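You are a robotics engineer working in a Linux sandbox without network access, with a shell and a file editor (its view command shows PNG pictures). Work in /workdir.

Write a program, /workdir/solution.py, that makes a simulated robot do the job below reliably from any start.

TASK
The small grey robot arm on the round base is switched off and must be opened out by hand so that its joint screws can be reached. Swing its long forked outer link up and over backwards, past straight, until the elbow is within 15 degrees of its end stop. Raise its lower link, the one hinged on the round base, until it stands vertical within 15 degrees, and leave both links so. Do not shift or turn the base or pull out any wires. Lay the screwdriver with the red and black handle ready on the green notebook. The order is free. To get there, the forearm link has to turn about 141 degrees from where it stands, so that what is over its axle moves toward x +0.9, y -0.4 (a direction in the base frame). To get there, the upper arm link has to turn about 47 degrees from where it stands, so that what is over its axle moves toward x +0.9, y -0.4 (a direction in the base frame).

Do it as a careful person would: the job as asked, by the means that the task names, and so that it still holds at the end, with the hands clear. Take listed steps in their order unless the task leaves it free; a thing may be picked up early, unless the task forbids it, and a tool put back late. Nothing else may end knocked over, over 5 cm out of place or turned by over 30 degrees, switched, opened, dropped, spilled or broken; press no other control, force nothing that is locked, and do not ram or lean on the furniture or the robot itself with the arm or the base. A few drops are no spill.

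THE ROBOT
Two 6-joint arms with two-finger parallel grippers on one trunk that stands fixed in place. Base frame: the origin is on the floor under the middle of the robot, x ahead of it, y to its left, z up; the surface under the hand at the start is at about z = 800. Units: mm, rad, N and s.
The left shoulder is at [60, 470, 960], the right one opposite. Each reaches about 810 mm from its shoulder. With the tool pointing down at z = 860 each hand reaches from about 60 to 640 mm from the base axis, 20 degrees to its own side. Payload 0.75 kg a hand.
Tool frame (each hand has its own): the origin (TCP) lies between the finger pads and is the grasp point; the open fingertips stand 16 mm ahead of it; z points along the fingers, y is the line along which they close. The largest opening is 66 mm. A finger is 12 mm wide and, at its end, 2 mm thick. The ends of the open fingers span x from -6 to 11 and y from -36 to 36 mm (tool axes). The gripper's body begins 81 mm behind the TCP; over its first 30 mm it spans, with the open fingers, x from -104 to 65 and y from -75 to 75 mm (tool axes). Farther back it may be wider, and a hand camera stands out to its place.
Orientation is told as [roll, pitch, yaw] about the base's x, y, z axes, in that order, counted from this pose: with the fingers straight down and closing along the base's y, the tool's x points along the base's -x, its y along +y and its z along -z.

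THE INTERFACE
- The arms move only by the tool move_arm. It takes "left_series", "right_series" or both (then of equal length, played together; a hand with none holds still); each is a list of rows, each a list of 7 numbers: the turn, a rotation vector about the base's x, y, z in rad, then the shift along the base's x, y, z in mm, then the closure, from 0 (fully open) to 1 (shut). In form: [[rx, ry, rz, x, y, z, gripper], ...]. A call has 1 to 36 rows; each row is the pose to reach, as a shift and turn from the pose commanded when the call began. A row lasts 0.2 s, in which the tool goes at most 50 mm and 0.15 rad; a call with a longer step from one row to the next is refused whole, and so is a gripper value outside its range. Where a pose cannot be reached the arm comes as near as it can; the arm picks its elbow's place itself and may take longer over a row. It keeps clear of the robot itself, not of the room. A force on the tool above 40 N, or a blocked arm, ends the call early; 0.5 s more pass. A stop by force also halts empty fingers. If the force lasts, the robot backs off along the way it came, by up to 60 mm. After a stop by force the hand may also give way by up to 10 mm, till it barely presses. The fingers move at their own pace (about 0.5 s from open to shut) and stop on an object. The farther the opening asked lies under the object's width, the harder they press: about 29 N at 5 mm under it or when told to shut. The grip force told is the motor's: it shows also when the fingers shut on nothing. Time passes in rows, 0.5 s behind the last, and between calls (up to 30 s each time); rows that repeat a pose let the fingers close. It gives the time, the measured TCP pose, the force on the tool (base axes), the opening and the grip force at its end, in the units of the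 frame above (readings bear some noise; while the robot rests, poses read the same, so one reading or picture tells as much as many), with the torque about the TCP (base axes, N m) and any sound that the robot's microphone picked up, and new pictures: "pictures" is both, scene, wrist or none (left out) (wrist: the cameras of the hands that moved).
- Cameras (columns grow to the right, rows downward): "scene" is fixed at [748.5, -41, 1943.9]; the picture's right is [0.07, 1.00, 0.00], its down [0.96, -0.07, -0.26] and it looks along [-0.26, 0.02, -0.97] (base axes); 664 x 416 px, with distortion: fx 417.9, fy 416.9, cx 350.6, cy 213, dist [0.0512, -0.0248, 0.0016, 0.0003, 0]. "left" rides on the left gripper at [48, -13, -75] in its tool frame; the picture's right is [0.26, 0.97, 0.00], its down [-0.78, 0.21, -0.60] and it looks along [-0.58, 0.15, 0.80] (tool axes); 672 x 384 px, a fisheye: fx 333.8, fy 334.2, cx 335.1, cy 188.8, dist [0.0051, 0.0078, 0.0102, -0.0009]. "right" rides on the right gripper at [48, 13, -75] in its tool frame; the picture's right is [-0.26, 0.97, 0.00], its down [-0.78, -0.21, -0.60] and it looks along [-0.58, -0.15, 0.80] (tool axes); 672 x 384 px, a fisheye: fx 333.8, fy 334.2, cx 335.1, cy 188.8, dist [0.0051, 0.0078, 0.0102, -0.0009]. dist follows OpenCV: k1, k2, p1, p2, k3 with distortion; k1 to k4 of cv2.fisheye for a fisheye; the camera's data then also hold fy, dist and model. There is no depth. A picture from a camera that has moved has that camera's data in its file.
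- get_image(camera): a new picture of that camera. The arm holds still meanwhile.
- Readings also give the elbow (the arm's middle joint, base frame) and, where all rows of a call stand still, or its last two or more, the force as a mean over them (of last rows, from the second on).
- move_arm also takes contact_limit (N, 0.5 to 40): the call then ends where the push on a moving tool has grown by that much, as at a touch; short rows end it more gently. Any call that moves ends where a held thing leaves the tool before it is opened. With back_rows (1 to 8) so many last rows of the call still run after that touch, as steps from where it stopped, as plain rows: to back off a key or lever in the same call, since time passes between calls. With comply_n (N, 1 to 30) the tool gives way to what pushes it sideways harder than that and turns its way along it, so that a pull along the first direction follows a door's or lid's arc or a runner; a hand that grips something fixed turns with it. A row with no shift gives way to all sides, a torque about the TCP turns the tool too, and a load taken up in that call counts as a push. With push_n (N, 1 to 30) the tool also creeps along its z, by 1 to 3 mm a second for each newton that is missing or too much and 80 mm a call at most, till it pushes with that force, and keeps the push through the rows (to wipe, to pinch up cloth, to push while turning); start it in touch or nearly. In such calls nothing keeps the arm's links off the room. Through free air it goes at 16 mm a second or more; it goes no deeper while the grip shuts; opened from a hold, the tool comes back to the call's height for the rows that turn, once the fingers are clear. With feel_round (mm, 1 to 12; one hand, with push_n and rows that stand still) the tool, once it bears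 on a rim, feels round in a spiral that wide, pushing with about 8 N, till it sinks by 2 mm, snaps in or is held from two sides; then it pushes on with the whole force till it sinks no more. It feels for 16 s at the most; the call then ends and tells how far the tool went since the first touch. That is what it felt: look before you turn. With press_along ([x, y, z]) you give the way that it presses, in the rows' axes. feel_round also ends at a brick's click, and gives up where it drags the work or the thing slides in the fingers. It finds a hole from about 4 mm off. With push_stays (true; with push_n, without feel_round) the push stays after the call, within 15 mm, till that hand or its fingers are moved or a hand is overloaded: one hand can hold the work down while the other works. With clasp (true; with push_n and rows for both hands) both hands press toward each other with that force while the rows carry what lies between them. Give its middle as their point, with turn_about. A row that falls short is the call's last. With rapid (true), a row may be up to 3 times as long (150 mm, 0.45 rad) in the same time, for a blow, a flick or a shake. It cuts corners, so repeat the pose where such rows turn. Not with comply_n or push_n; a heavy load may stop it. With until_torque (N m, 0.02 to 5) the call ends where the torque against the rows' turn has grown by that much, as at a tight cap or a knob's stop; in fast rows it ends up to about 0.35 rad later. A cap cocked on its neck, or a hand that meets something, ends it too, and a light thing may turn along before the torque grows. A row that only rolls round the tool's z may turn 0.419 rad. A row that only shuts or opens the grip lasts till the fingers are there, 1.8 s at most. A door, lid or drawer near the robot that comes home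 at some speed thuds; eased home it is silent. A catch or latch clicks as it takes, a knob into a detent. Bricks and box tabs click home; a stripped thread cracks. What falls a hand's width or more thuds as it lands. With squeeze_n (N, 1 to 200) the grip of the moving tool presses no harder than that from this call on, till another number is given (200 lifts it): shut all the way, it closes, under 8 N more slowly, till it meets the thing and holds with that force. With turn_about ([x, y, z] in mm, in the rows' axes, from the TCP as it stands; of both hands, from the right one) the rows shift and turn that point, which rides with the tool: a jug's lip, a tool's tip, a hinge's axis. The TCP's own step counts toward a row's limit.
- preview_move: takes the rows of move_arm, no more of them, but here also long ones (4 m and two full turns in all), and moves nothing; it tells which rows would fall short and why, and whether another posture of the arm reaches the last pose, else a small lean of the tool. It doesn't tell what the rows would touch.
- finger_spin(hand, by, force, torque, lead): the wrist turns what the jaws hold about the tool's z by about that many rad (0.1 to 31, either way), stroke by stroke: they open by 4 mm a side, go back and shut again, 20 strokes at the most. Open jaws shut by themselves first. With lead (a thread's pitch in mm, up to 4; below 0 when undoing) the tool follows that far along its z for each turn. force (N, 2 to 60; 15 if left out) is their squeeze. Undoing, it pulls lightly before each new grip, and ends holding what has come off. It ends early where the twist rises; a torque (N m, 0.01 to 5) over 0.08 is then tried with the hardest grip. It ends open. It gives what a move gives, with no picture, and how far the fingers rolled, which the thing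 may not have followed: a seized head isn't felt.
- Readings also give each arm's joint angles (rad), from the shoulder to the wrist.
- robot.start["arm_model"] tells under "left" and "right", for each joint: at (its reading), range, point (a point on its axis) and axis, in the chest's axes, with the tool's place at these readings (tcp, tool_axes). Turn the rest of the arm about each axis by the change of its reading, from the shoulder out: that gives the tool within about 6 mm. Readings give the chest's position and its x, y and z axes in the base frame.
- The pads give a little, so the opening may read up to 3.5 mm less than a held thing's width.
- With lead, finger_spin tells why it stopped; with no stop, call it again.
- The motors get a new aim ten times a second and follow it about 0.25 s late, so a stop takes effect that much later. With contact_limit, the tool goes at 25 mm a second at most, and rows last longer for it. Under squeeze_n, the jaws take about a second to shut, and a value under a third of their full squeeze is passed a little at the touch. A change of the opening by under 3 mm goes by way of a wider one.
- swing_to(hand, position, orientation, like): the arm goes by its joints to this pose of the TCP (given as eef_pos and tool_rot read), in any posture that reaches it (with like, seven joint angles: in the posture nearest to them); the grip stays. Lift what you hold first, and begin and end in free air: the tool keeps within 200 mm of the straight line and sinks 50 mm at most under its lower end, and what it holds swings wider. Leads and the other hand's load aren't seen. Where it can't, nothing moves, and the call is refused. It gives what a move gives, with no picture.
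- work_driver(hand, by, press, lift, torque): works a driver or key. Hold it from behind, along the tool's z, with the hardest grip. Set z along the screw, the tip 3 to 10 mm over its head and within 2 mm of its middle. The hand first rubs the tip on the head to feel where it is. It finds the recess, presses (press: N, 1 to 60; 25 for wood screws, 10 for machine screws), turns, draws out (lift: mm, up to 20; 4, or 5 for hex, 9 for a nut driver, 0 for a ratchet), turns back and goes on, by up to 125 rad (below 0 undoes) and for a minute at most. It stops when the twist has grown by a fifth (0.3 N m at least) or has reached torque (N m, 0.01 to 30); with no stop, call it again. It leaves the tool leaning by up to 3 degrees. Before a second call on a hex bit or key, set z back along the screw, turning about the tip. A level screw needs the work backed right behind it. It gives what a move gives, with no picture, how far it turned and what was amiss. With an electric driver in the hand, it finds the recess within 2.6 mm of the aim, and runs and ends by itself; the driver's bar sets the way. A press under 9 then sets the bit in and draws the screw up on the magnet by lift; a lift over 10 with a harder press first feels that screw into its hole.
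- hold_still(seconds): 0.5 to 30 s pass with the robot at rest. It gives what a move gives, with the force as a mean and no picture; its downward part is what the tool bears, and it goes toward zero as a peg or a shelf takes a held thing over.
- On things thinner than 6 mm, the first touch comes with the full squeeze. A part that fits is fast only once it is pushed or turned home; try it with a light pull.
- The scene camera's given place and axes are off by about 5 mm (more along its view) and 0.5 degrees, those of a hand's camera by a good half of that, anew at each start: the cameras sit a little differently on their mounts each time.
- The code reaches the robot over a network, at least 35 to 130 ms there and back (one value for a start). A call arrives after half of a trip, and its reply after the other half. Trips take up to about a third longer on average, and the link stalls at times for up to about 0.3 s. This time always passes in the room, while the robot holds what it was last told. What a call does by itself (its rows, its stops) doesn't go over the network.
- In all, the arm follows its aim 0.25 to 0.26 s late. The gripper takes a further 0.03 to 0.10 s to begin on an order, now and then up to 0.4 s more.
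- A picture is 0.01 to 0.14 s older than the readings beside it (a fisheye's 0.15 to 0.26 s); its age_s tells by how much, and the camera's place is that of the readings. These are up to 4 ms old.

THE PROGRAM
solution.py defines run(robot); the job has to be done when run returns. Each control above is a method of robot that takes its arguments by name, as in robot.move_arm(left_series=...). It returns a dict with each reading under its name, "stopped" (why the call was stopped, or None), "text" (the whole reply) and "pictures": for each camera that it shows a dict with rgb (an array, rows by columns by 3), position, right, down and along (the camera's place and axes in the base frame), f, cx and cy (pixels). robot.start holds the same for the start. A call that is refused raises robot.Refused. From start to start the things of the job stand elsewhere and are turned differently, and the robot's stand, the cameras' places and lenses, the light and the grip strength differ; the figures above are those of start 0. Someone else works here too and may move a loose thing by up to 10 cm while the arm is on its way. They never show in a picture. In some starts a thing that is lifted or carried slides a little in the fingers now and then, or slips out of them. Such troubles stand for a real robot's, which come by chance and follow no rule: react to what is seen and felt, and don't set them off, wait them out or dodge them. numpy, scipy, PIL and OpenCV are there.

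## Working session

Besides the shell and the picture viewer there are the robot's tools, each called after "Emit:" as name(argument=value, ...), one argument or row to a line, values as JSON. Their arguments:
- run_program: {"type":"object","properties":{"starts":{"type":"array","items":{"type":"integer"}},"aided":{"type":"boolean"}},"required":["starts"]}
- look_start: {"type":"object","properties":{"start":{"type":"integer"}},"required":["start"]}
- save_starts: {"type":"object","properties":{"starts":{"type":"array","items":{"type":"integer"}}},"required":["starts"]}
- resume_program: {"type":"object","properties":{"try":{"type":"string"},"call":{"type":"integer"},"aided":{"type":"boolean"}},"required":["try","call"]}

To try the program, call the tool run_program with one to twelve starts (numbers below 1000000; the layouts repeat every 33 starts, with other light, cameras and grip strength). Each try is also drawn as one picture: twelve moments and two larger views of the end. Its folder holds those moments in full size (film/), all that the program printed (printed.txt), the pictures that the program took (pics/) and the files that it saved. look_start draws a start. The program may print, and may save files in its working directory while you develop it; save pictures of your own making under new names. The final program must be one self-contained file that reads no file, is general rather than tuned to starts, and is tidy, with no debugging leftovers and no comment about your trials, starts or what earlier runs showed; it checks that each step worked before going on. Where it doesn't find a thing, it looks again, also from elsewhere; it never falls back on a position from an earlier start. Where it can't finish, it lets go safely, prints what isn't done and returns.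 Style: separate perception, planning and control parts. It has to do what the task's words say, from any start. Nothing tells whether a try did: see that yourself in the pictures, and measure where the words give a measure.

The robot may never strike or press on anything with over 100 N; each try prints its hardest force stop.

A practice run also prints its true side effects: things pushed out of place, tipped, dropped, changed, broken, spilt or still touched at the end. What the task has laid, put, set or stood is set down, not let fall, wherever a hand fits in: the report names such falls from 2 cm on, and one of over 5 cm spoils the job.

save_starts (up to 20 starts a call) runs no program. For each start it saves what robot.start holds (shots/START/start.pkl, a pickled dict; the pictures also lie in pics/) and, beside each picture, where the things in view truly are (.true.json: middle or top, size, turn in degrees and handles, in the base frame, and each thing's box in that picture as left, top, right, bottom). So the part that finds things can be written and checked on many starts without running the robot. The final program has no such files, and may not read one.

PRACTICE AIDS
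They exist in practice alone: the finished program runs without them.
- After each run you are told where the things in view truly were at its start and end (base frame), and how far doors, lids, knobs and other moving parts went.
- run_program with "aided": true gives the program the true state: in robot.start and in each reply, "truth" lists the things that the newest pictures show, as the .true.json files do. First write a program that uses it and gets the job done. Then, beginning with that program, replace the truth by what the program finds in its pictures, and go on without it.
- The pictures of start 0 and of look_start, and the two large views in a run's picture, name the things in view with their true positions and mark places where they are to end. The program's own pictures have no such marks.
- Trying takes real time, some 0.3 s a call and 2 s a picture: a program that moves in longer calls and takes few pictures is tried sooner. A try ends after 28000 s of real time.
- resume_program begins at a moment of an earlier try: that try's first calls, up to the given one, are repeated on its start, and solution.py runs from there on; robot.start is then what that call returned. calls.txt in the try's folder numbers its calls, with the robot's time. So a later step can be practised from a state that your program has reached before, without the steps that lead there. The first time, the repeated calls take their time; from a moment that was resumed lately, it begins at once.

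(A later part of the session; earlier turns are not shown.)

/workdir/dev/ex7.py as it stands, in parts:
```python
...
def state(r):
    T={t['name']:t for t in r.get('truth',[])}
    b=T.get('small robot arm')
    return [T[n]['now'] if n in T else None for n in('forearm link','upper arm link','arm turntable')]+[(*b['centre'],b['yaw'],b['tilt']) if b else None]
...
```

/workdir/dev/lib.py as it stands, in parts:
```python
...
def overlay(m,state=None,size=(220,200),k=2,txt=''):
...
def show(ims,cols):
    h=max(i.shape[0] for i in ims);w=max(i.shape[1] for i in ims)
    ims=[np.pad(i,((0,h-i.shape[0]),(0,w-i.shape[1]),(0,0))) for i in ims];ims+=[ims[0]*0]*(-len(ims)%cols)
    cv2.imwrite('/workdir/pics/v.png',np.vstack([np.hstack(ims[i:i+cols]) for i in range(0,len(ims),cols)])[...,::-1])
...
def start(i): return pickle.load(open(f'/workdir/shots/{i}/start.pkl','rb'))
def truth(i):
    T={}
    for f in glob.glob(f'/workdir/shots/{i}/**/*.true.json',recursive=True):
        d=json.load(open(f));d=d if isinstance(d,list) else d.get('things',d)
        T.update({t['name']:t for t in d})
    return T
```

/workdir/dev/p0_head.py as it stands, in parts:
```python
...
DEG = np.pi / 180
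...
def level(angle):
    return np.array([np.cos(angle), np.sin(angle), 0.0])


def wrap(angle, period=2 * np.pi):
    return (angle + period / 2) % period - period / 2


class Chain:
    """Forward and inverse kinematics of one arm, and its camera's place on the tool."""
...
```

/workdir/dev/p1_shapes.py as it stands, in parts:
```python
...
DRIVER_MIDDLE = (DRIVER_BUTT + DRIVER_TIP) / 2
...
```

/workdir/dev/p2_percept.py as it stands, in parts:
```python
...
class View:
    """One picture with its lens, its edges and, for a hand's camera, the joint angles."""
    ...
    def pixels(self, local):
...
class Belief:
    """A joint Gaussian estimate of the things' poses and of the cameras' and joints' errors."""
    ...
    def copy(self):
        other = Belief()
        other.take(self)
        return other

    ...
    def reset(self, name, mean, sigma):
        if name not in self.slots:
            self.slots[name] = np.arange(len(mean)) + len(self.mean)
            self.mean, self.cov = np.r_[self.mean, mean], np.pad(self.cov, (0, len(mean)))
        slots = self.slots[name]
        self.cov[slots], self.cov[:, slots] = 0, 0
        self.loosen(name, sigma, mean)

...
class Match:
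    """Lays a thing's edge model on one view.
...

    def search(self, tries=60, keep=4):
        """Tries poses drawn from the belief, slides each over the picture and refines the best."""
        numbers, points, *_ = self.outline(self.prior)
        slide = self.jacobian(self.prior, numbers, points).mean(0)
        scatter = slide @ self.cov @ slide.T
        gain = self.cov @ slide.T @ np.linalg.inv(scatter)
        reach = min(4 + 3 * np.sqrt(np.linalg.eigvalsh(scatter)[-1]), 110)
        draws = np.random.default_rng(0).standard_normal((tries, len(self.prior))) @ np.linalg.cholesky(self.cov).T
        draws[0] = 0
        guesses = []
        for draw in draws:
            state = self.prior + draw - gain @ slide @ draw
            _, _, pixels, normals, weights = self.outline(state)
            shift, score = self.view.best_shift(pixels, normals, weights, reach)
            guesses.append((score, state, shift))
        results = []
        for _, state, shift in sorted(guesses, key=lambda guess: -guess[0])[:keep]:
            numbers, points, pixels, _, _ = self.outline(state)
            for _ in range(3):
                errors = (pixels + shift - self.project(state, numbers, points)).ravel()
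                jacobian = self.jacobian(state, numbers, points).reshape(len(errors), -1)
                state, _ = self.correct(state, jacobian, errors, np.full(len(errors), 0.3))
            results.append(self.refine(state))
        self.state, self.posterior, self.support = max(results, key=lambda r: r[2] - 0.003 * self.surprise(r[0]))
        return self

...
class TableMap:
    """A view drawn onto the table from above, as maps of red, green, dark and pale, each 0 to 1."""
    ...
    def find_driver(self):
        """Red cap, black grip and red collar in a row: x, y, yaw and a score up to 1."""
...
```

```bash
cd /workdir/dev; cat lib.py t11.py ex8.py; cat o1 o2; ls ../runs; ls ../shots | head -50
```

```text
import pickle,sys,time,glob,json
for f in ('p0_head.py','p1_shapes.py','p2_percept.py'): exec(open('/workdir/dev/'+f).read())
np.set_printoptions(suppress=True,precision=2,linewidth=170)
def overlay(m,state=None,size=(220,200),k=2,txt=''):
    state=m.state if state is None else state
    uv=m.outline(state)[2];rgb=m.view.rgb;H,W=rgb.shape[:2]
    c=(uv.min(0)+uv.max(0))/2
    if size is None: size=(W,H)
    x0=int(np.clip(c[0]-size[0]/2,0,W-size[0]));y0=int(np.clip(c[1]-size[1]/2,0,H-size[1]))
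    im=cv2.resize(rgb[y0:y0+size[1],x0:x0+size[0]],None,fx=k,fy=k,interpolation=cv2.INTER_CUBIC)
    im=(255*(im/255.)**.75).astype(np.uint8)
    for u in uv: cv2.circle(im,tuple(int(a) for a in np.round((u-[x0,y0]+.5)*k-.5)),1,(255,0,255),-1)
    if m.view.chain: im=im[::-1,::-1].copy()
    cv2.putText(im,txt+' %.2f'%m.support,(3,14),0,.5,(255,255,0),1);return im
def show(ims,cols):
    h=max(i.shape[0] for i in ims);w=max(i.shape[1] for i in ims)
    ims=[np.pad(i,((0,h-i.shape[0]),(0,w-i.shape[1]),(0,0))) for i in ims];ims+=[ims[0]*0]*(-len(ims)%cols)
    cv2.imwrite('/workdir/pics/v.png',np.vstack([np.hstack(ims[i:i+cols]) for i in range(0,len(ims),cols)])[...,::-1])
def armdeg(p): return np.r_[p[:2],np.degrees(p[2:])+[0,0,134.8]]
def start(i): return pickle.load(open(f'/workdir/shots/{i}/start.pkl','rb'))
def truth(i):
    T={}
    for f in glob.glob(f'/workdir/shots/{i}/**/*.true.json',recursive=True):
        d=json.load(open(f));d=d if isinstance(d,list) else d.get('things',d)
        T.update({t['name']:t for t in d})
    return T
from lib import *
ims=[]
for i in range(int(sys.argv[1]),int(sys.argv[2])):
    s=start(i);T=truth(i);t=time.time();sd=T['cross screwdriver'];nb=T['notebook']
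    v=View(s['pictures']['scene']);B=Belief();M=TableMap(B,v)
    d,ds=M.find_driver();b,bs=M.find_book()
    B.reset('driver',[*d,815.5,2*DEG],[5,5,4*DEG,2,2*DEG]);m=Match(B,v,'driver').search(10,2);m.adopt()
    B.reset('book',b,[5,5,3*DEG]);m2=Match(B,v,'book').search(6,1);m2.adopt()
    D=B['driver'];K=B['book'];mid=D[:2]+DRIVER_MIDDLE*level(D[2])[:2]
    x,y=((d[:2]-M.CORNER)/3).astype(int);M2=TableMap(B,v);M2.red[max(0,x-25):x+25,y-25:y+25]=0
    print(i,'%.2f (%.2f) %.2f'%(ds,M2.find_driver()[1],m.support),(mid-sd['centre'][:2]).round(0),round(wrap(D[2]-sd['yaw']*DEG)/DEG),round(wrap(d[2]-sd['yaw']*DEG)/DEG),'| %.2f %.2f'%(bs,m2.support),(K[:2]-nb['centre'][:2]).round(0),round(wrap(K[2]-(nb['yaw']+90)*DEG,np.pi)/DEG),'%.1fs'%(time.time()-t))
    ims+=[overlay(m,size=(110,110),k=1.5,txt=str(i)),overlay(m2,size=(135,135),k=1.22,txt=str(i))]
show(ims,8)
def run(robot):
    job=Job(Spy(robot));job.open_small_arm()
    h=job.hands['right'];h.travel(parking(h.chain));log=[]
    sd=TRUTH['cross screwdriver'];c=np.array(sd['centre']);yaw=sd['yaw']*DEG
    for az,dip,dist in((yaw,55,220),(yaw+1.57,50,200),(yaw+3.14,55,220),(yaw-1.57,50,200),(0,70,200),(0.7,35,200)):
        q=posture(h.chain,*viewing_pose(h.chain,c,az,dip*DEG,dist))
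        if q is None or clearance(h.chain,q,job.belief['arm'])<10: continue
        h.travel(q);h.reply=job.robot.hold_still(seconds=.5);log.append((job.robot.get_image(camera='right')['pictures']['right'],h.readings))
    pickle.dump((robot.start,job.belief.mean,job.belief.cov,job.belief.slots,log,dict(TRUTH)),open('log.pkl','wb'))
0 0.85 (0.32) 0.67 [  1. -11.] -1 -2 | 0.92 0.73 [-1. -8.] 0 2.5s
1 0.84 (0.29) 0.70 [-11. -12.] -2 -6 | 0.91 0.76 [ 2. -7.] 0 2.4s
2 0.83 (0.26) 0.60 [-2.  1.] -2 0 | 0.85 0.81 [-1.  4.] 0 2.4s
3 0.85 (0.27) 0.74 [-28.  -5.] -1 -1 | 0.94 0.63 [-25.  -3.] -1 2.3s
4 0.84 (0.31) 0.54 [10. -7.] 2 1 | 0.91 0.83 [ 8. -9.] 0 2.4s
5 0.82 (0.29) 0.69 [ 0. -2.] -2 -4 | 0.89 0.68 [-2.  0.] 1 2.4s
6 0.80 (0.28) 0.61 [ 5. -1.] 2 -2 | 0.86 0.63 [-1. -2.] 0 2.4s
7 0.85 (0.27) 0.64 [-2.  1.] -2 -2 | 0.87 0.57 [-4.  4.] -1 2.3s
8 0.90 (0.27) 0.60 [-4. -2.] -3 -5 | 0.88 0.59 [-6.  4.] 0 2.3s
9 0.83 (0.27) 0.60 [2. 0.] -2 -2 | 0.89 0.59 [ 4. -3.] 0 2.4s
10 0.82 (0.33) 0.31 [-7. 49.] -11 2 | 0.90 0.60 [ -6. -26.] 0 2.3s
11 0.83 (0.31) 0.57 [-2. -9.] -1 -1 | 0.86 0.84 [-2. -4.] 0 2.4s
12 0.81 (0.27) 0.60 [1. 9.] -1 0 | 0.87 0.60 [2. 7.] -1 2.4s
13 0.85 (0.30) 0.69 [1. 8.] 0 -1 | 0.89 0.68 [5. 8.] 0 2.4s
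14 0.91 (0.30) 0.77 [-11. -12.] -1 0 | 0.91 0.63 [-9. -9.] 0 2.4s
15 0.88 (0.29) 0.78 [ -3. -16.] 0 -1 | 0.91 0.75 [  4. -13.] 0 2.4s
16 0.84 (0.30) 0.61 [-2.  1.] 2 2 | 0.89 0.61 [-4.  0.] -1 2.5s
17 0.83 (0.27) 0.57 [ 9. -1.] 2 3 | 0.94 0.86 [10. -4.] -1 2.4s
18 0.81 (0.31) 0.40 [111.   7.] -179 179 | 0.92 0.76 [-2. -6.] 0 2.4s
19 0.83 (0.27) 0.60 [ 6. -7.] -3 -1 | 0.89 0.82 [ 4. -8.] 0 2.4s
20 0.84 (0.27) 0.61 [11. -1.] -2 -4 | 0.88 0.50 [10.  1.] 0 2.4s
21 0.83 (0.29) 0.66 [-3.  3.] 1 3 | 0.88 0.69 [ 1. -1.] 0 2.3s
22 0.84 (0.29) 0.63 [-7.  8.] -1 -1 | 0.88 0.75 [-1.  9.] -1 2.4s
23 0.83 (0.27) 0.68 [-5.  8.] -2 -3 | 0.87 0.50 [-3.  7.] -1 2.3s
24 0.85 (0.30) 0.65 [2. 3.] 1 2 | 0.92 0.72 [-3.  6.] 1 2.4s
25 0.84 (0.29) 0.63 [-0. -6.] 2 0 | 0.88 0.59 [ 7. -1.] 0 2.4s
26 0.88 (0.27) 0.67 [-4. -3.] 0 0 | 0.85 0.68 [-1. -3.] 0 2.4s
27 0.82 (0.29) 0.52 [-7.  9.] 1 1 | 0.86 0.79 [ 1. 14.] 0 2.4s
28 0.83 (0.27) 0.58 [ -0. -15.] -2 -3 | 0.84 0.52 [  2. -14.] -1 2.4s
29 0.86 (0.30) 0.64 [-11.  -1.] 1 3 | 0.93 0.87 [-9. -4.] 0 2.4s
30 0.90 (0.31) 0.69 [-16. -12.] 1 4 | 0.93 0.73 [ -8. -11.] 0 2.4s
31 0.84 (0.27) 0.57 [-6.  1.] -3 -3 | 0.89 0.57 [-9.  7.] 0 2.4s
32 0.83 (0.26) 0.23 [40. 86.] -174 179 | 0.82 0.74 [ 23. -13.] 0 2.4s
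003_start0
004_start0
005_start0
006_start0
007_start0
008_start1
008_start2
008_start25
008_start3
008_start4
008_start7
009_start0
009_start1
009_start13
009_start17
009_start25
009_start7
010_start18
010_start23
010_start25
010_start7
011_start13
011_start17
011_start40
011_start46
011_start50
011_start7
0
1
10
11
12
13
14
15
16
17
18
19
2
20
21
22
23
24
25
26
27
28
29
3
30
31
32
4
5
6
7
8
9
```

View /workdir/start0/pics/000_scene.png

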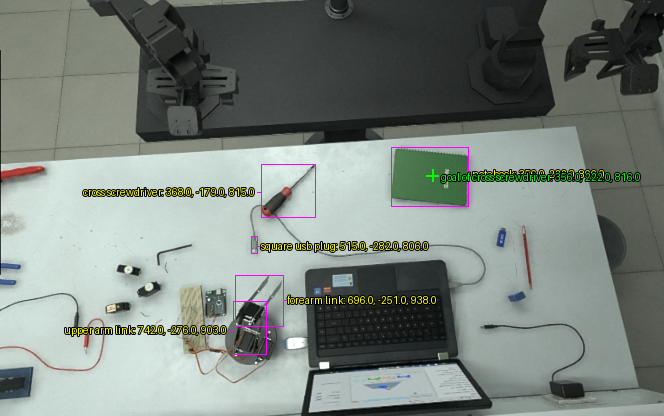

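```bash
cd /workdir/dev; cat > t12.py <<'E'
from lib import *
ims=[]
for i in (18,32,10,0,5,23):
    s=start(i);T=truth(i);sd=T['cross screwdriver']
    v=View(s['pictures']['scene']);uv=v.pixels((np.array(sd['centre'])-v.place)@v.axes).astype(int)
    im=cv2.resize(v.rgb[uv[1]-50:uv[1]+50,uv[0]-55:uv[0]+55],None,fx=4,fy=4,interpolation=cv2.INTER_CUBIC);ims.append(im)
    print(i,sd)
show(ims,3)
E
python3 t12.py
```

```text
18 {'name': 'cross screwdriver', 'centre': [310.0, -188.0, 815.0], 'size': [204.0, 34.0, 31.0], 'yaw': -173.0, 'tilt': 0, 'foot_top_z': [800.0, 831.0], 'handles': [[366.0, -181.0, 815.0]], 'box': [-47, 6, -14, 68]}
32 {'name': 'cross screwdriver', 'centre': [354.0, -207.0, 815.0], 'size': [204.0, 34.0, 31.0], 'yaw': -125.0, 'tilt': 0, 'foot_top_z': [800.0, 831.0], 'handles': [[386.0, -161.0, 815.0]], 'box': [-45, -22, 16, 59]}
10 {'name': 'cross screwdriver', 'centre': [355.0, -102.0, 815.0], 'size': [204.0, 34.0, 31.0], 'yaw': -170.0, 'tilt': 0, 'foot_top_z': [800.0, 831.0], 'handles': [[411.0, -92.0, 815.0]], 'box': [-49, -72, 48, 95]}
0 {'name': 'cross screwdriver', 'centre': [368.0, -179.0, 815.0], 'size': [204.0, 34.0, 31.0], 'yaw': 134.0, 'tilt': 0, 'foot_top_z': [800.0, 831.0], 'handles': [[407.0, -220.0, 815.0]], 'box': [-34, -34, 20, 50]}
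5 {'name': 'cross screwdriver', 'centre': [302.0, -163.0, 815.0], 'size': [204.0, 34.0, 31.0], 'yaw': 136.0, 'tilt': 0, 'foot_top_z': [800.0, 831.0], 'handles': [[342.0, -202.0, 815.0]], 'box': [-40, -37, 10, 60]}
23 {'name': 'cross screwdriver', 'centre': [387.0, -170.0, 815.0], 'size': [204.0, 34.0, 31.0], 'yaw': -135.0, 'tilt': 0, 'foot_top_z': [800.0, 831.0], 'handles': [[427.0, -130.0, 815.0]], 'box': [-50, 6, 2, 83]}
```

View /workdir/pics/v.png

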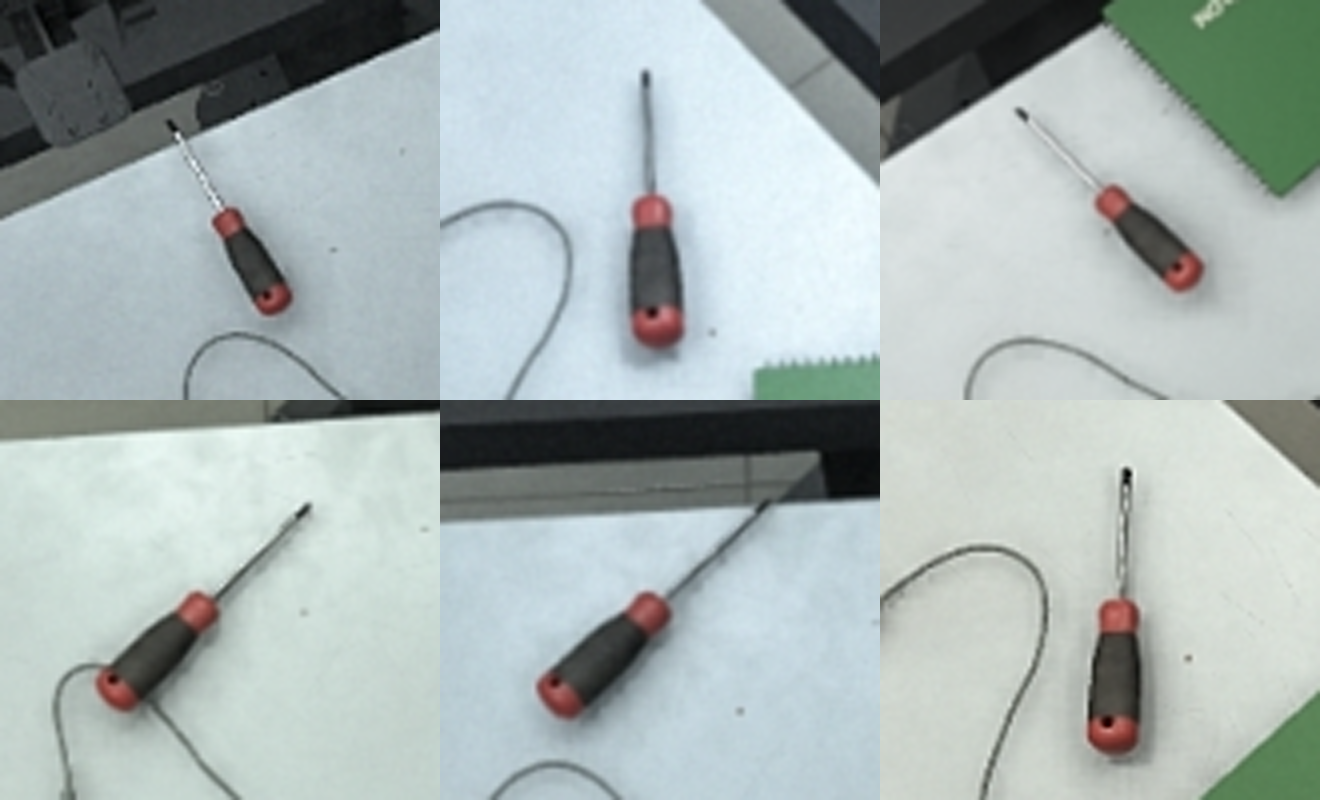

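```bash
cd /workdir/dev; python3 - <<'E'
import re
s=open('p2_percept.py').read()
s=s.replace("def search(self, tries=60, keep=4):","def search(self, tries=60, keep=4, farthest=110):").replace("np.linalg.eigvalsh(scatter)[-1]), 110)","np.linalg.eigvalsh(scatter)[-1]), farthest)")
open('p2_percept.py','w').write(s)
E
cat > t13.py <<'E'
from lib import *
ims=[]
for n in (7,18,23,25):
    st,mean,cov,slots,log,T=pickle.load(open(f'../runs/010_start{n}/log.pkl','rb'))
    B=Belief();B.mean,B.cov,B.slots=mean,cov,slots;ch=Chain(st,'right');sd=T['cross screwdriver']
    if n==7: print(ch.limits,T['notebook'])
    print(n,sd['centre'],sd['yaw'],sd['handles'])
    for k,(p,q) in enumerate(log):
        v=View(p,ch,q);M=TableMap(B,v);d,ds=M.find_driver();o=[]
        for fl in (0,1):
            b=B.copy();b.reset('driver',[*(d[:2]-10*fl*level(d[2])[:2]),d[2]+fl*np.pi,815.5,1*DEG],[40,40,5*DEG,2,2*DEG]);o.append(Match(b,v,'driver').search(10,2,16))
        m=max(o,key=lambda m:m.support);D=m.state[:5]
        print('  %.2f'%ds,'%.2f %.2f'%(o[0].support,o[1].support),(D[:2]+DRIVER_MIDDLE*level(D[2])[:2]-sd['centre'][:2]),round(wrap(D[2]-sd['yaw']*DEG)/DEG,1),D[3].round(1),round(D[4]/DEG,1))
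        if k<3: ims.append(overlay(m,size=(300,260),k=1.6,txt=str(n)))
show(ims,4)
E
python3 t13.py
```

```text
[[-3.05  3.05]
 [-1.82  1.22]
 [ 0.03  3.11]
 [-3.05  3.05]
 [-1.83  2.2 ]
 [-3.05  3.05]] {'name': 'notebook', 'centre': [370.0, 219.0, 806.0], 'size': [155.0, 210.0, 13.0], 'yaw': 128.0, 'tilt': 0, 'foot_top_z': [800.0, 813.0], 'n': 133}
7 [348.0, -114.0, 815.0] 122.0 [[378.0, -162.0, 815.0]]
  0.95 0.62 0.24 [-2.3   4.08] -0.3 814.0 2.5
  0.82 0.71 0.20 [ 0.18 -1.73] -0.1 814.7 1.0
  0.32 0.75 0.17 [-2.91 -2.28] 2.2 815.8 1.3
  0.37 0.61 0.40 [-0.18 -1.04] 1.0 814.4 1.3
  0.54 0.67 0.17 [-3.43 -3.39] 2.5 815.5 1.8
18 [310.0, -188.0, 815.0] -173.0 [[366.0, -181.0, 815.0]]
  0.95 0.68 0.33 [ 10.58 -11.99] -1.6 815.3 2.3
  0.32 0.63 0.32 [ 15.45 -10.39] -5.0 815.5 -0.4
  0.81 0.68 0.33 [ 17.07 -11.88] -1.4 815.2 0.9
  0.44 0.64 0.17 [ 14.72 -12.86] 1.4 815.7 -0.3
  0.88 0.64 0.34 [ 16.46 -11.82] -1.6 815.5 0.8
  0.46 0.51 0.40 [ 13.65 -13.54] 1.7 815.9 0.4
23 [387.0, -170.0, 815.0] -135.0 [[427.0, -130.0, 815.0]]
  0.94 0.55 0.27 [-10.14  11.06] 0.8 812.6 1.5
  0.30 0.61 0.32 [-5.52 18.61] -0.1 815.1 1.0
  0.85 0.58 0.19 [-4.47 17.14] 1.4 814.5 0.9
  0.28 0.53 0.23 [-2.01 14.55] 2.4 815.6 1.2
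  0.94 0.60 0.23 [-4.44 16.7 ] 0.4 814.7 0.3
  0.74 0.53 0.27 [-1.2  20.09] 1.2 814.2 2.5
25 [319.0, -154.0, 815.0] 42.0 [[277.0, -192.0, 815.0]]
  0.93 0.70 0.28 [ 2.45 -0.3 ] -0.5 815.3 2.3
  0.31 0.73 0.37 [ 3.24 -5.82] -2.8 816.5 0.1
  0.29 0.37 0.27 [237.52 -41.98] 171.1 815.2 0.3
  0.89 0.63 0.24 [ 1.65 -2.34] 0.2 814.4 1.1
  0.91 0.63 0.25 [ 1.66 -0.62] -0.4 815.3 2.2
```

View /workdir/pics/v.png

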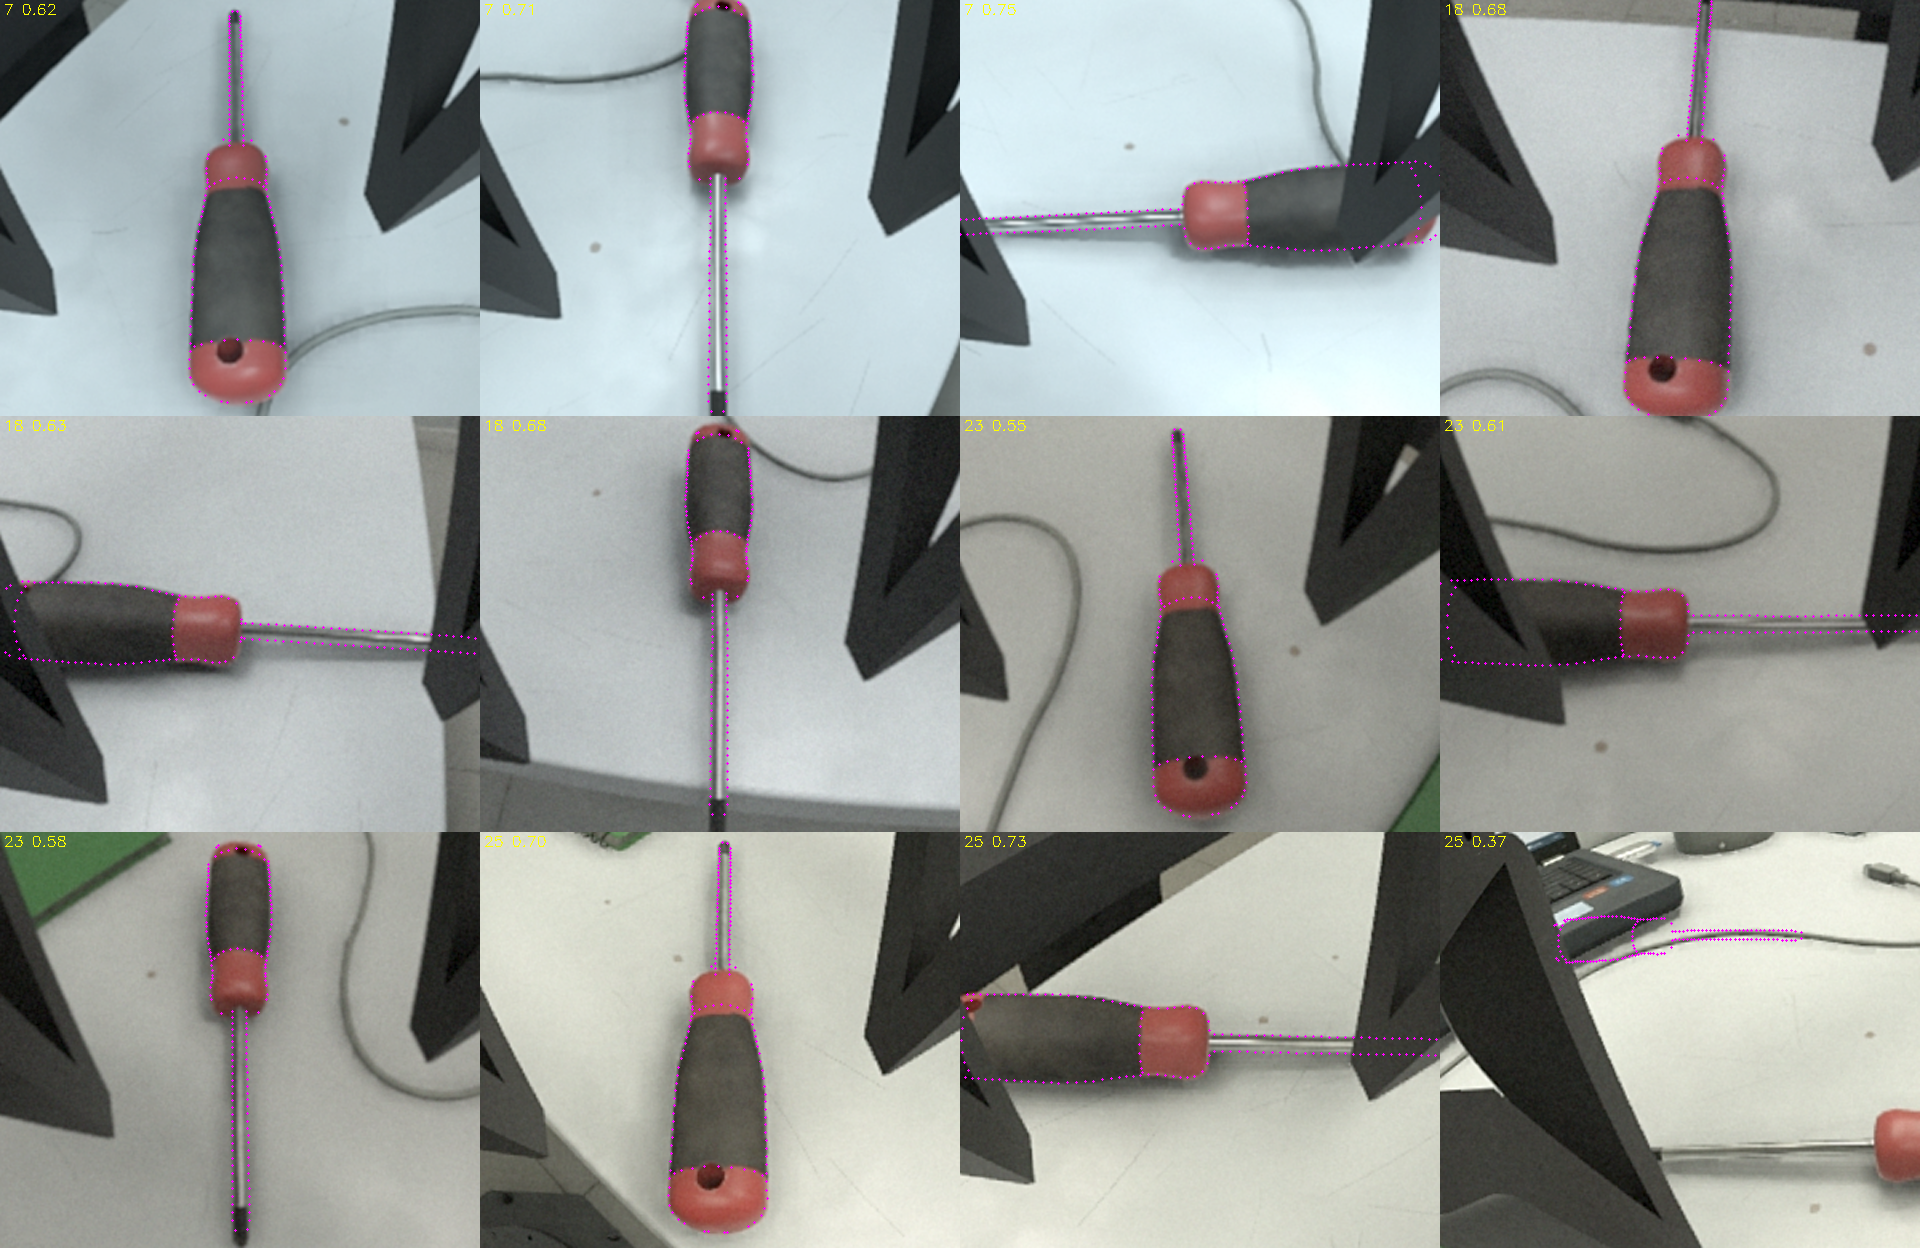

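```bash
cd /workdir/dev; python3 - <<'E'
from lib import *
for i in range(33):
    T=truth(i);print(i,T['small robot arm']['centre'] if 'small robot arm' in T else list(T),T.get('small robot arm',{}).get('yaw'),T['cross screwdriver']['centre'][:2],T['cross screwdriver']['yaw'],T['notebook']['centre'][:2],T['notebook']['yaw'])
E
cat ../runs/011_start7/out.txt | cut -c1-200 | head -50
```

```text
0 ['forearm link', 'upper arm link', 'cross screwdriver', 'notebook', 'square usb plug'] None [368.0, -179.0] 134.0 [356.0, 222.0] -10.0
1 ['forearm link', 'upper arm link', 'cross screwdriver', 'notebook', 'square usb plug', 'usb stick'] None [314.0, -188.0] 18.0 [373.0, 126.0] -14.0
2 ['forearm link', 'upper arm link', 'cross screwdriver', 'notebook', 'square usb plug'] None [342.0, -197.0] -180.0 [360.0, 88.0] 60.0
3 ['forearm link', 'upper arm link', 'cross screwdriver', 'notebook', 'square usb plug', 'usb stick'] None [370.0, -260.0] -95.0 [292.0, 85.0] 5.0
4 ['forearm link', 'upper arm link', 'cross screwdriver', 'notebook', 'square usb plug', 'hex key'] None [279.0, -213.0] -115.0 [316.0, 71.0] -99.0
5 ['forearm link', 'upper arm link', 'cross screwdriver', 'notebook', 'square usb plug', 'usb stick'] None [302.0, -163.0] 136.0 [332.0, 191.0] 10.0
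6 ['forearm link', 'upper arm link', 'cross screwdriver', 'notebook', 'square usb plug', 'usb stick', 'hex key'] None [280.0, -210.0] -106.0 [355.0, 147.0] 146.0
7 ['forearm link', 'upper arm link', 'cross screwdriver', 'notebook', 'usb stick', 'square usb plug'] None [348.0, -114.0] 122.0 [370.0, 219.0] 128.0
8 ['forearm link', 'upper arm link', 'cross screwdriver', 'notebook', 'square usb plug', 'usb stick'] None [379.0, -213.0] 149.0 [347.0, 137.0] 112.0
9 ['forearm link', 'upper arm link', 'cross screwdriver', 'notebook', 'usb stick', 'square usb plug'] None [380.0, -186.0] -94.0 [419.0, 138.0] 179.0
10 ['forearm link', 'upper arm link', 'cross screwdriver', 'notebook', 'square usb plug', 'usb stick'] None [355.0, -102.0] -170.0 [321.0, 64.0] 97.0
11 ['forearm link', 'upper arm link', 'cross screwdriver', 'notebook', 'square usb plug', 'usb stick'] None [345.0, -216.0] 91.0 [382.0, 102.0] -79.0
12 ['forearm link', 'upper arm link', 'cross screwdriver', 'notebook', 'square usb plug'] None [312.0, -231.0] -132.0 [348.0, 122.0] 151.0
13 ['forearm link', 'upper arm link', 'cross screwdriver', 'notebook', 'square usb plug', 'usb stick'] None [305.0, -183.0] 13.0 [321.0, 92.0] -151.0
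14 ['forearm link', 'upper arm link', 'cross screwdriver', 'notebook', 'square usb plug', 'usb stick'] None [302.0, -233.0] -114.0 [335.0, 198.0] 35.0
15 ['forearm link', 'upper arm link', 'cross screwdriver', 'notebook', 'square usb plug', 'usb stick'] None [372.0, -134.0] 13.0 [368.0, 179.0] 25.0
16 ['forearm link', 'upper arm link', 'cross screwdriver', 'notebook', 'square usb plug', 'usb stick'] None [364.0, -153.0] -86.0 [363.0, 111.0] 148.0
17 ['forearm link', 'upper arm link', 'cross screwdriver', 'notebook', 'square usb plug', 'usb stick'] None [367.0, -198.0] -111.0 [346.0, 237.0] -119.0
18 ['forearm link', 'upper arm link', 'cross screwdriver', 'notebook', 'square usb plug', 'usb stick'] None [310.0, -188.0] -173.0 [321.0, 181.0] 159.0
19 ['forearm link', 'upper arm link', 'cross screwdriver', 'notebook', 'square usb plug', 'usb stick'] None [341.0, -177.0] -155.0 [339.0, 150.0] -156.0
20 ['forearm link', 'upper arm link', 'cross screwdriver', 'notebook', 'square usb plug', 'usb stick'] None [313.0, -35.0] 130.0 [315.0, 202.0] -10.0
21 ['forearm link', 'upper arm link', 'cross screwdriver', 'notebook', 'square usb plug', 'usb stick'] None [338.0, -203.0] -39.0 [338.0, 51.0] -73.0
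22 ['forearm link', 'upper arm link', 'cross screwdriver', 'notebook', 'square usb plug', 'usb stick'] None [314.0, -220.0] -59.0 [367.0, 15.0] 74.0
23 ['forearm link', 'upper arm link', 'cross screwdriver', 'notebook', 'square usb plug', 'usb stick'] None [387.0, -170.0] -135.0 [383.0, 67.0] -1.0
24 ['forearm link', 'upper arm link', 'cross screwdriver', 'notebook', 'square usb plug', 'usb stick'] None [396.0, -237.0] -128.0 [365.0, 39.0] 106.0
25 ['forearm link', 'upper arm link', 'cross screwdriver', 'notebook', 'square usb plug'] None [319.0, -154.0] 42.0 [420.0, 61.0] 2.0
26 ['forearm link', 'upper arm link', 'cross screwdriver', 'notebook', 'square usb plug'] None [365.0, -144.0] 18.0 [332.0, 138.0] -168.0
27 ['forearm link', 'upper arm link', 'cross screwdriver', 'notebook', 'square usb plug'] None [368.0, -132.0] 47.0 [318.0, 108.0] 22.0
28 ['forearm link', 'upper arm link', 'cross screwdriver', 'notebook', 'square usb plug'] None [351.0, -177.0] 171.0 [323.0, 140.0] -22.0
29 ['forearm link', 'upper arm link', 'cross screwdriver', 'notebook', 'square usb plug', 'usb stick'] None [303.0, -141.0] -33.0 [397.0, 206.0] -157.0
30 ['forearm link', 'upper arm link', 'cross screwdriver', 'notebook', 'square usb plug', 'usb stick'] None [321.0, -168.0] -22.0 [419.0, 167.0] -2.0
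31 ['forearm link', 'upper arm link', 'cross screwdriver', 'notebook', 'square usb plug'] None [393.0, -217.0] 93.0 [339.0, 134.0] 134.0
32 ['forearm link', 'upper arm link', 'cross screwdriver', 'notebook', 'square usb plug', 'usb stick'] None [354.0, -207.0] -125.0 [331.0, 42.0] 56.0
None var {'sw': 66, 'r': (62, 46), 'z': 0}
1 arm scene 0.59 [ 758.8 -246.   -26.2   42.4   42. ] dq [] | 42.8 39.0 - -
5 arm right 0.58 [ 762.8 -234.8  -26.    42.3   39.1] dq [-1.1 -0.2 -0.1  2.9 -0.   1.7] | 42.8 39.0 - -
9 arm right 0.60 [ 762.8 -234.   -26.3   42.4   39.3] dq [-1.  -0.2 -0.1  2.9  0.1  2. ] | 42.8 39.0 - -
13 arm right 0.58 [ 763.6 -233.9  -26.2   42.3   39.1] dq [-1.1 -0.1 -0.1  3.1 -0.1  1.5] | 42.8 39.0 - [762, -233, 824] -86.0 0
57 arm right 0.62 [ 764.1 -234.2  -25.2   43.2  133.7] dq [-1.2  0.  -0.1  3.3 -0.1  1.4] | 43.2 133.8 150.7 -
60 arm right 0.63 [ 764.1 -234.4  -25.8   43.1  133.7] dq [-1.2  0.  -0.2  3.1 -0.   1.5] | 43.2 133.8 150.7 [762, -233, 824] -86.0 0
91  push [ 53.5 180. ] 54.5 180.0 147.7 [762, -233, 824] -86.0 0
94  push [ 59.7 180. ] 60.0 180.0 147.7 [762, -233, 825] -86.0 0
97  push [ 66. 180.] 67.9 180.0 147.7 [762, -233, 824] -86.0 0
106 arm right 0.61 [ 764.6 -234.9  -28.2   68.3  179.5] dq [-1.2  0.1 -0.3  3.2  0.1  1.5] | 68.2 180.0 147.7 -
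109 arm right 0.64 [ 765.  -234.1  -28.4   68.2  179.7] dq [-1.2  0.2 -0.3  3.3  0.1  1.4] | 68.2 180.0 147.7 -
120  push [ 68.2 163.7] 68.2 180.0 147.7 [762, -233, 824] -86.0 0
123  push [ 68.2 174.2] 68.2 180.0 147.7 [762, -233, 824] -86.0 0
126  push [ 70.2 180. ] 70.6 180.0 147.7 [762, -233, 824] -86.0 0
129  push [ 76.1 180. ] 78.0 180.0 148.2 [762, -233, 824] -86.0 0
132  push [ 82.1 180. ] 83.7 180.0 148.3 [762, -233, 824] -86.0 0
135  push [ 88. 180.] 87.4 180.0 148.6 [762, -233, 824] -86.0 0
144 arm right 0.66 [ 765.  -234.1  -28.5   87.4  179.2] dq [-1.2  0.2 -0.3  3.3  0.1  1.4] | 87.4 180.0 148.6 -
```

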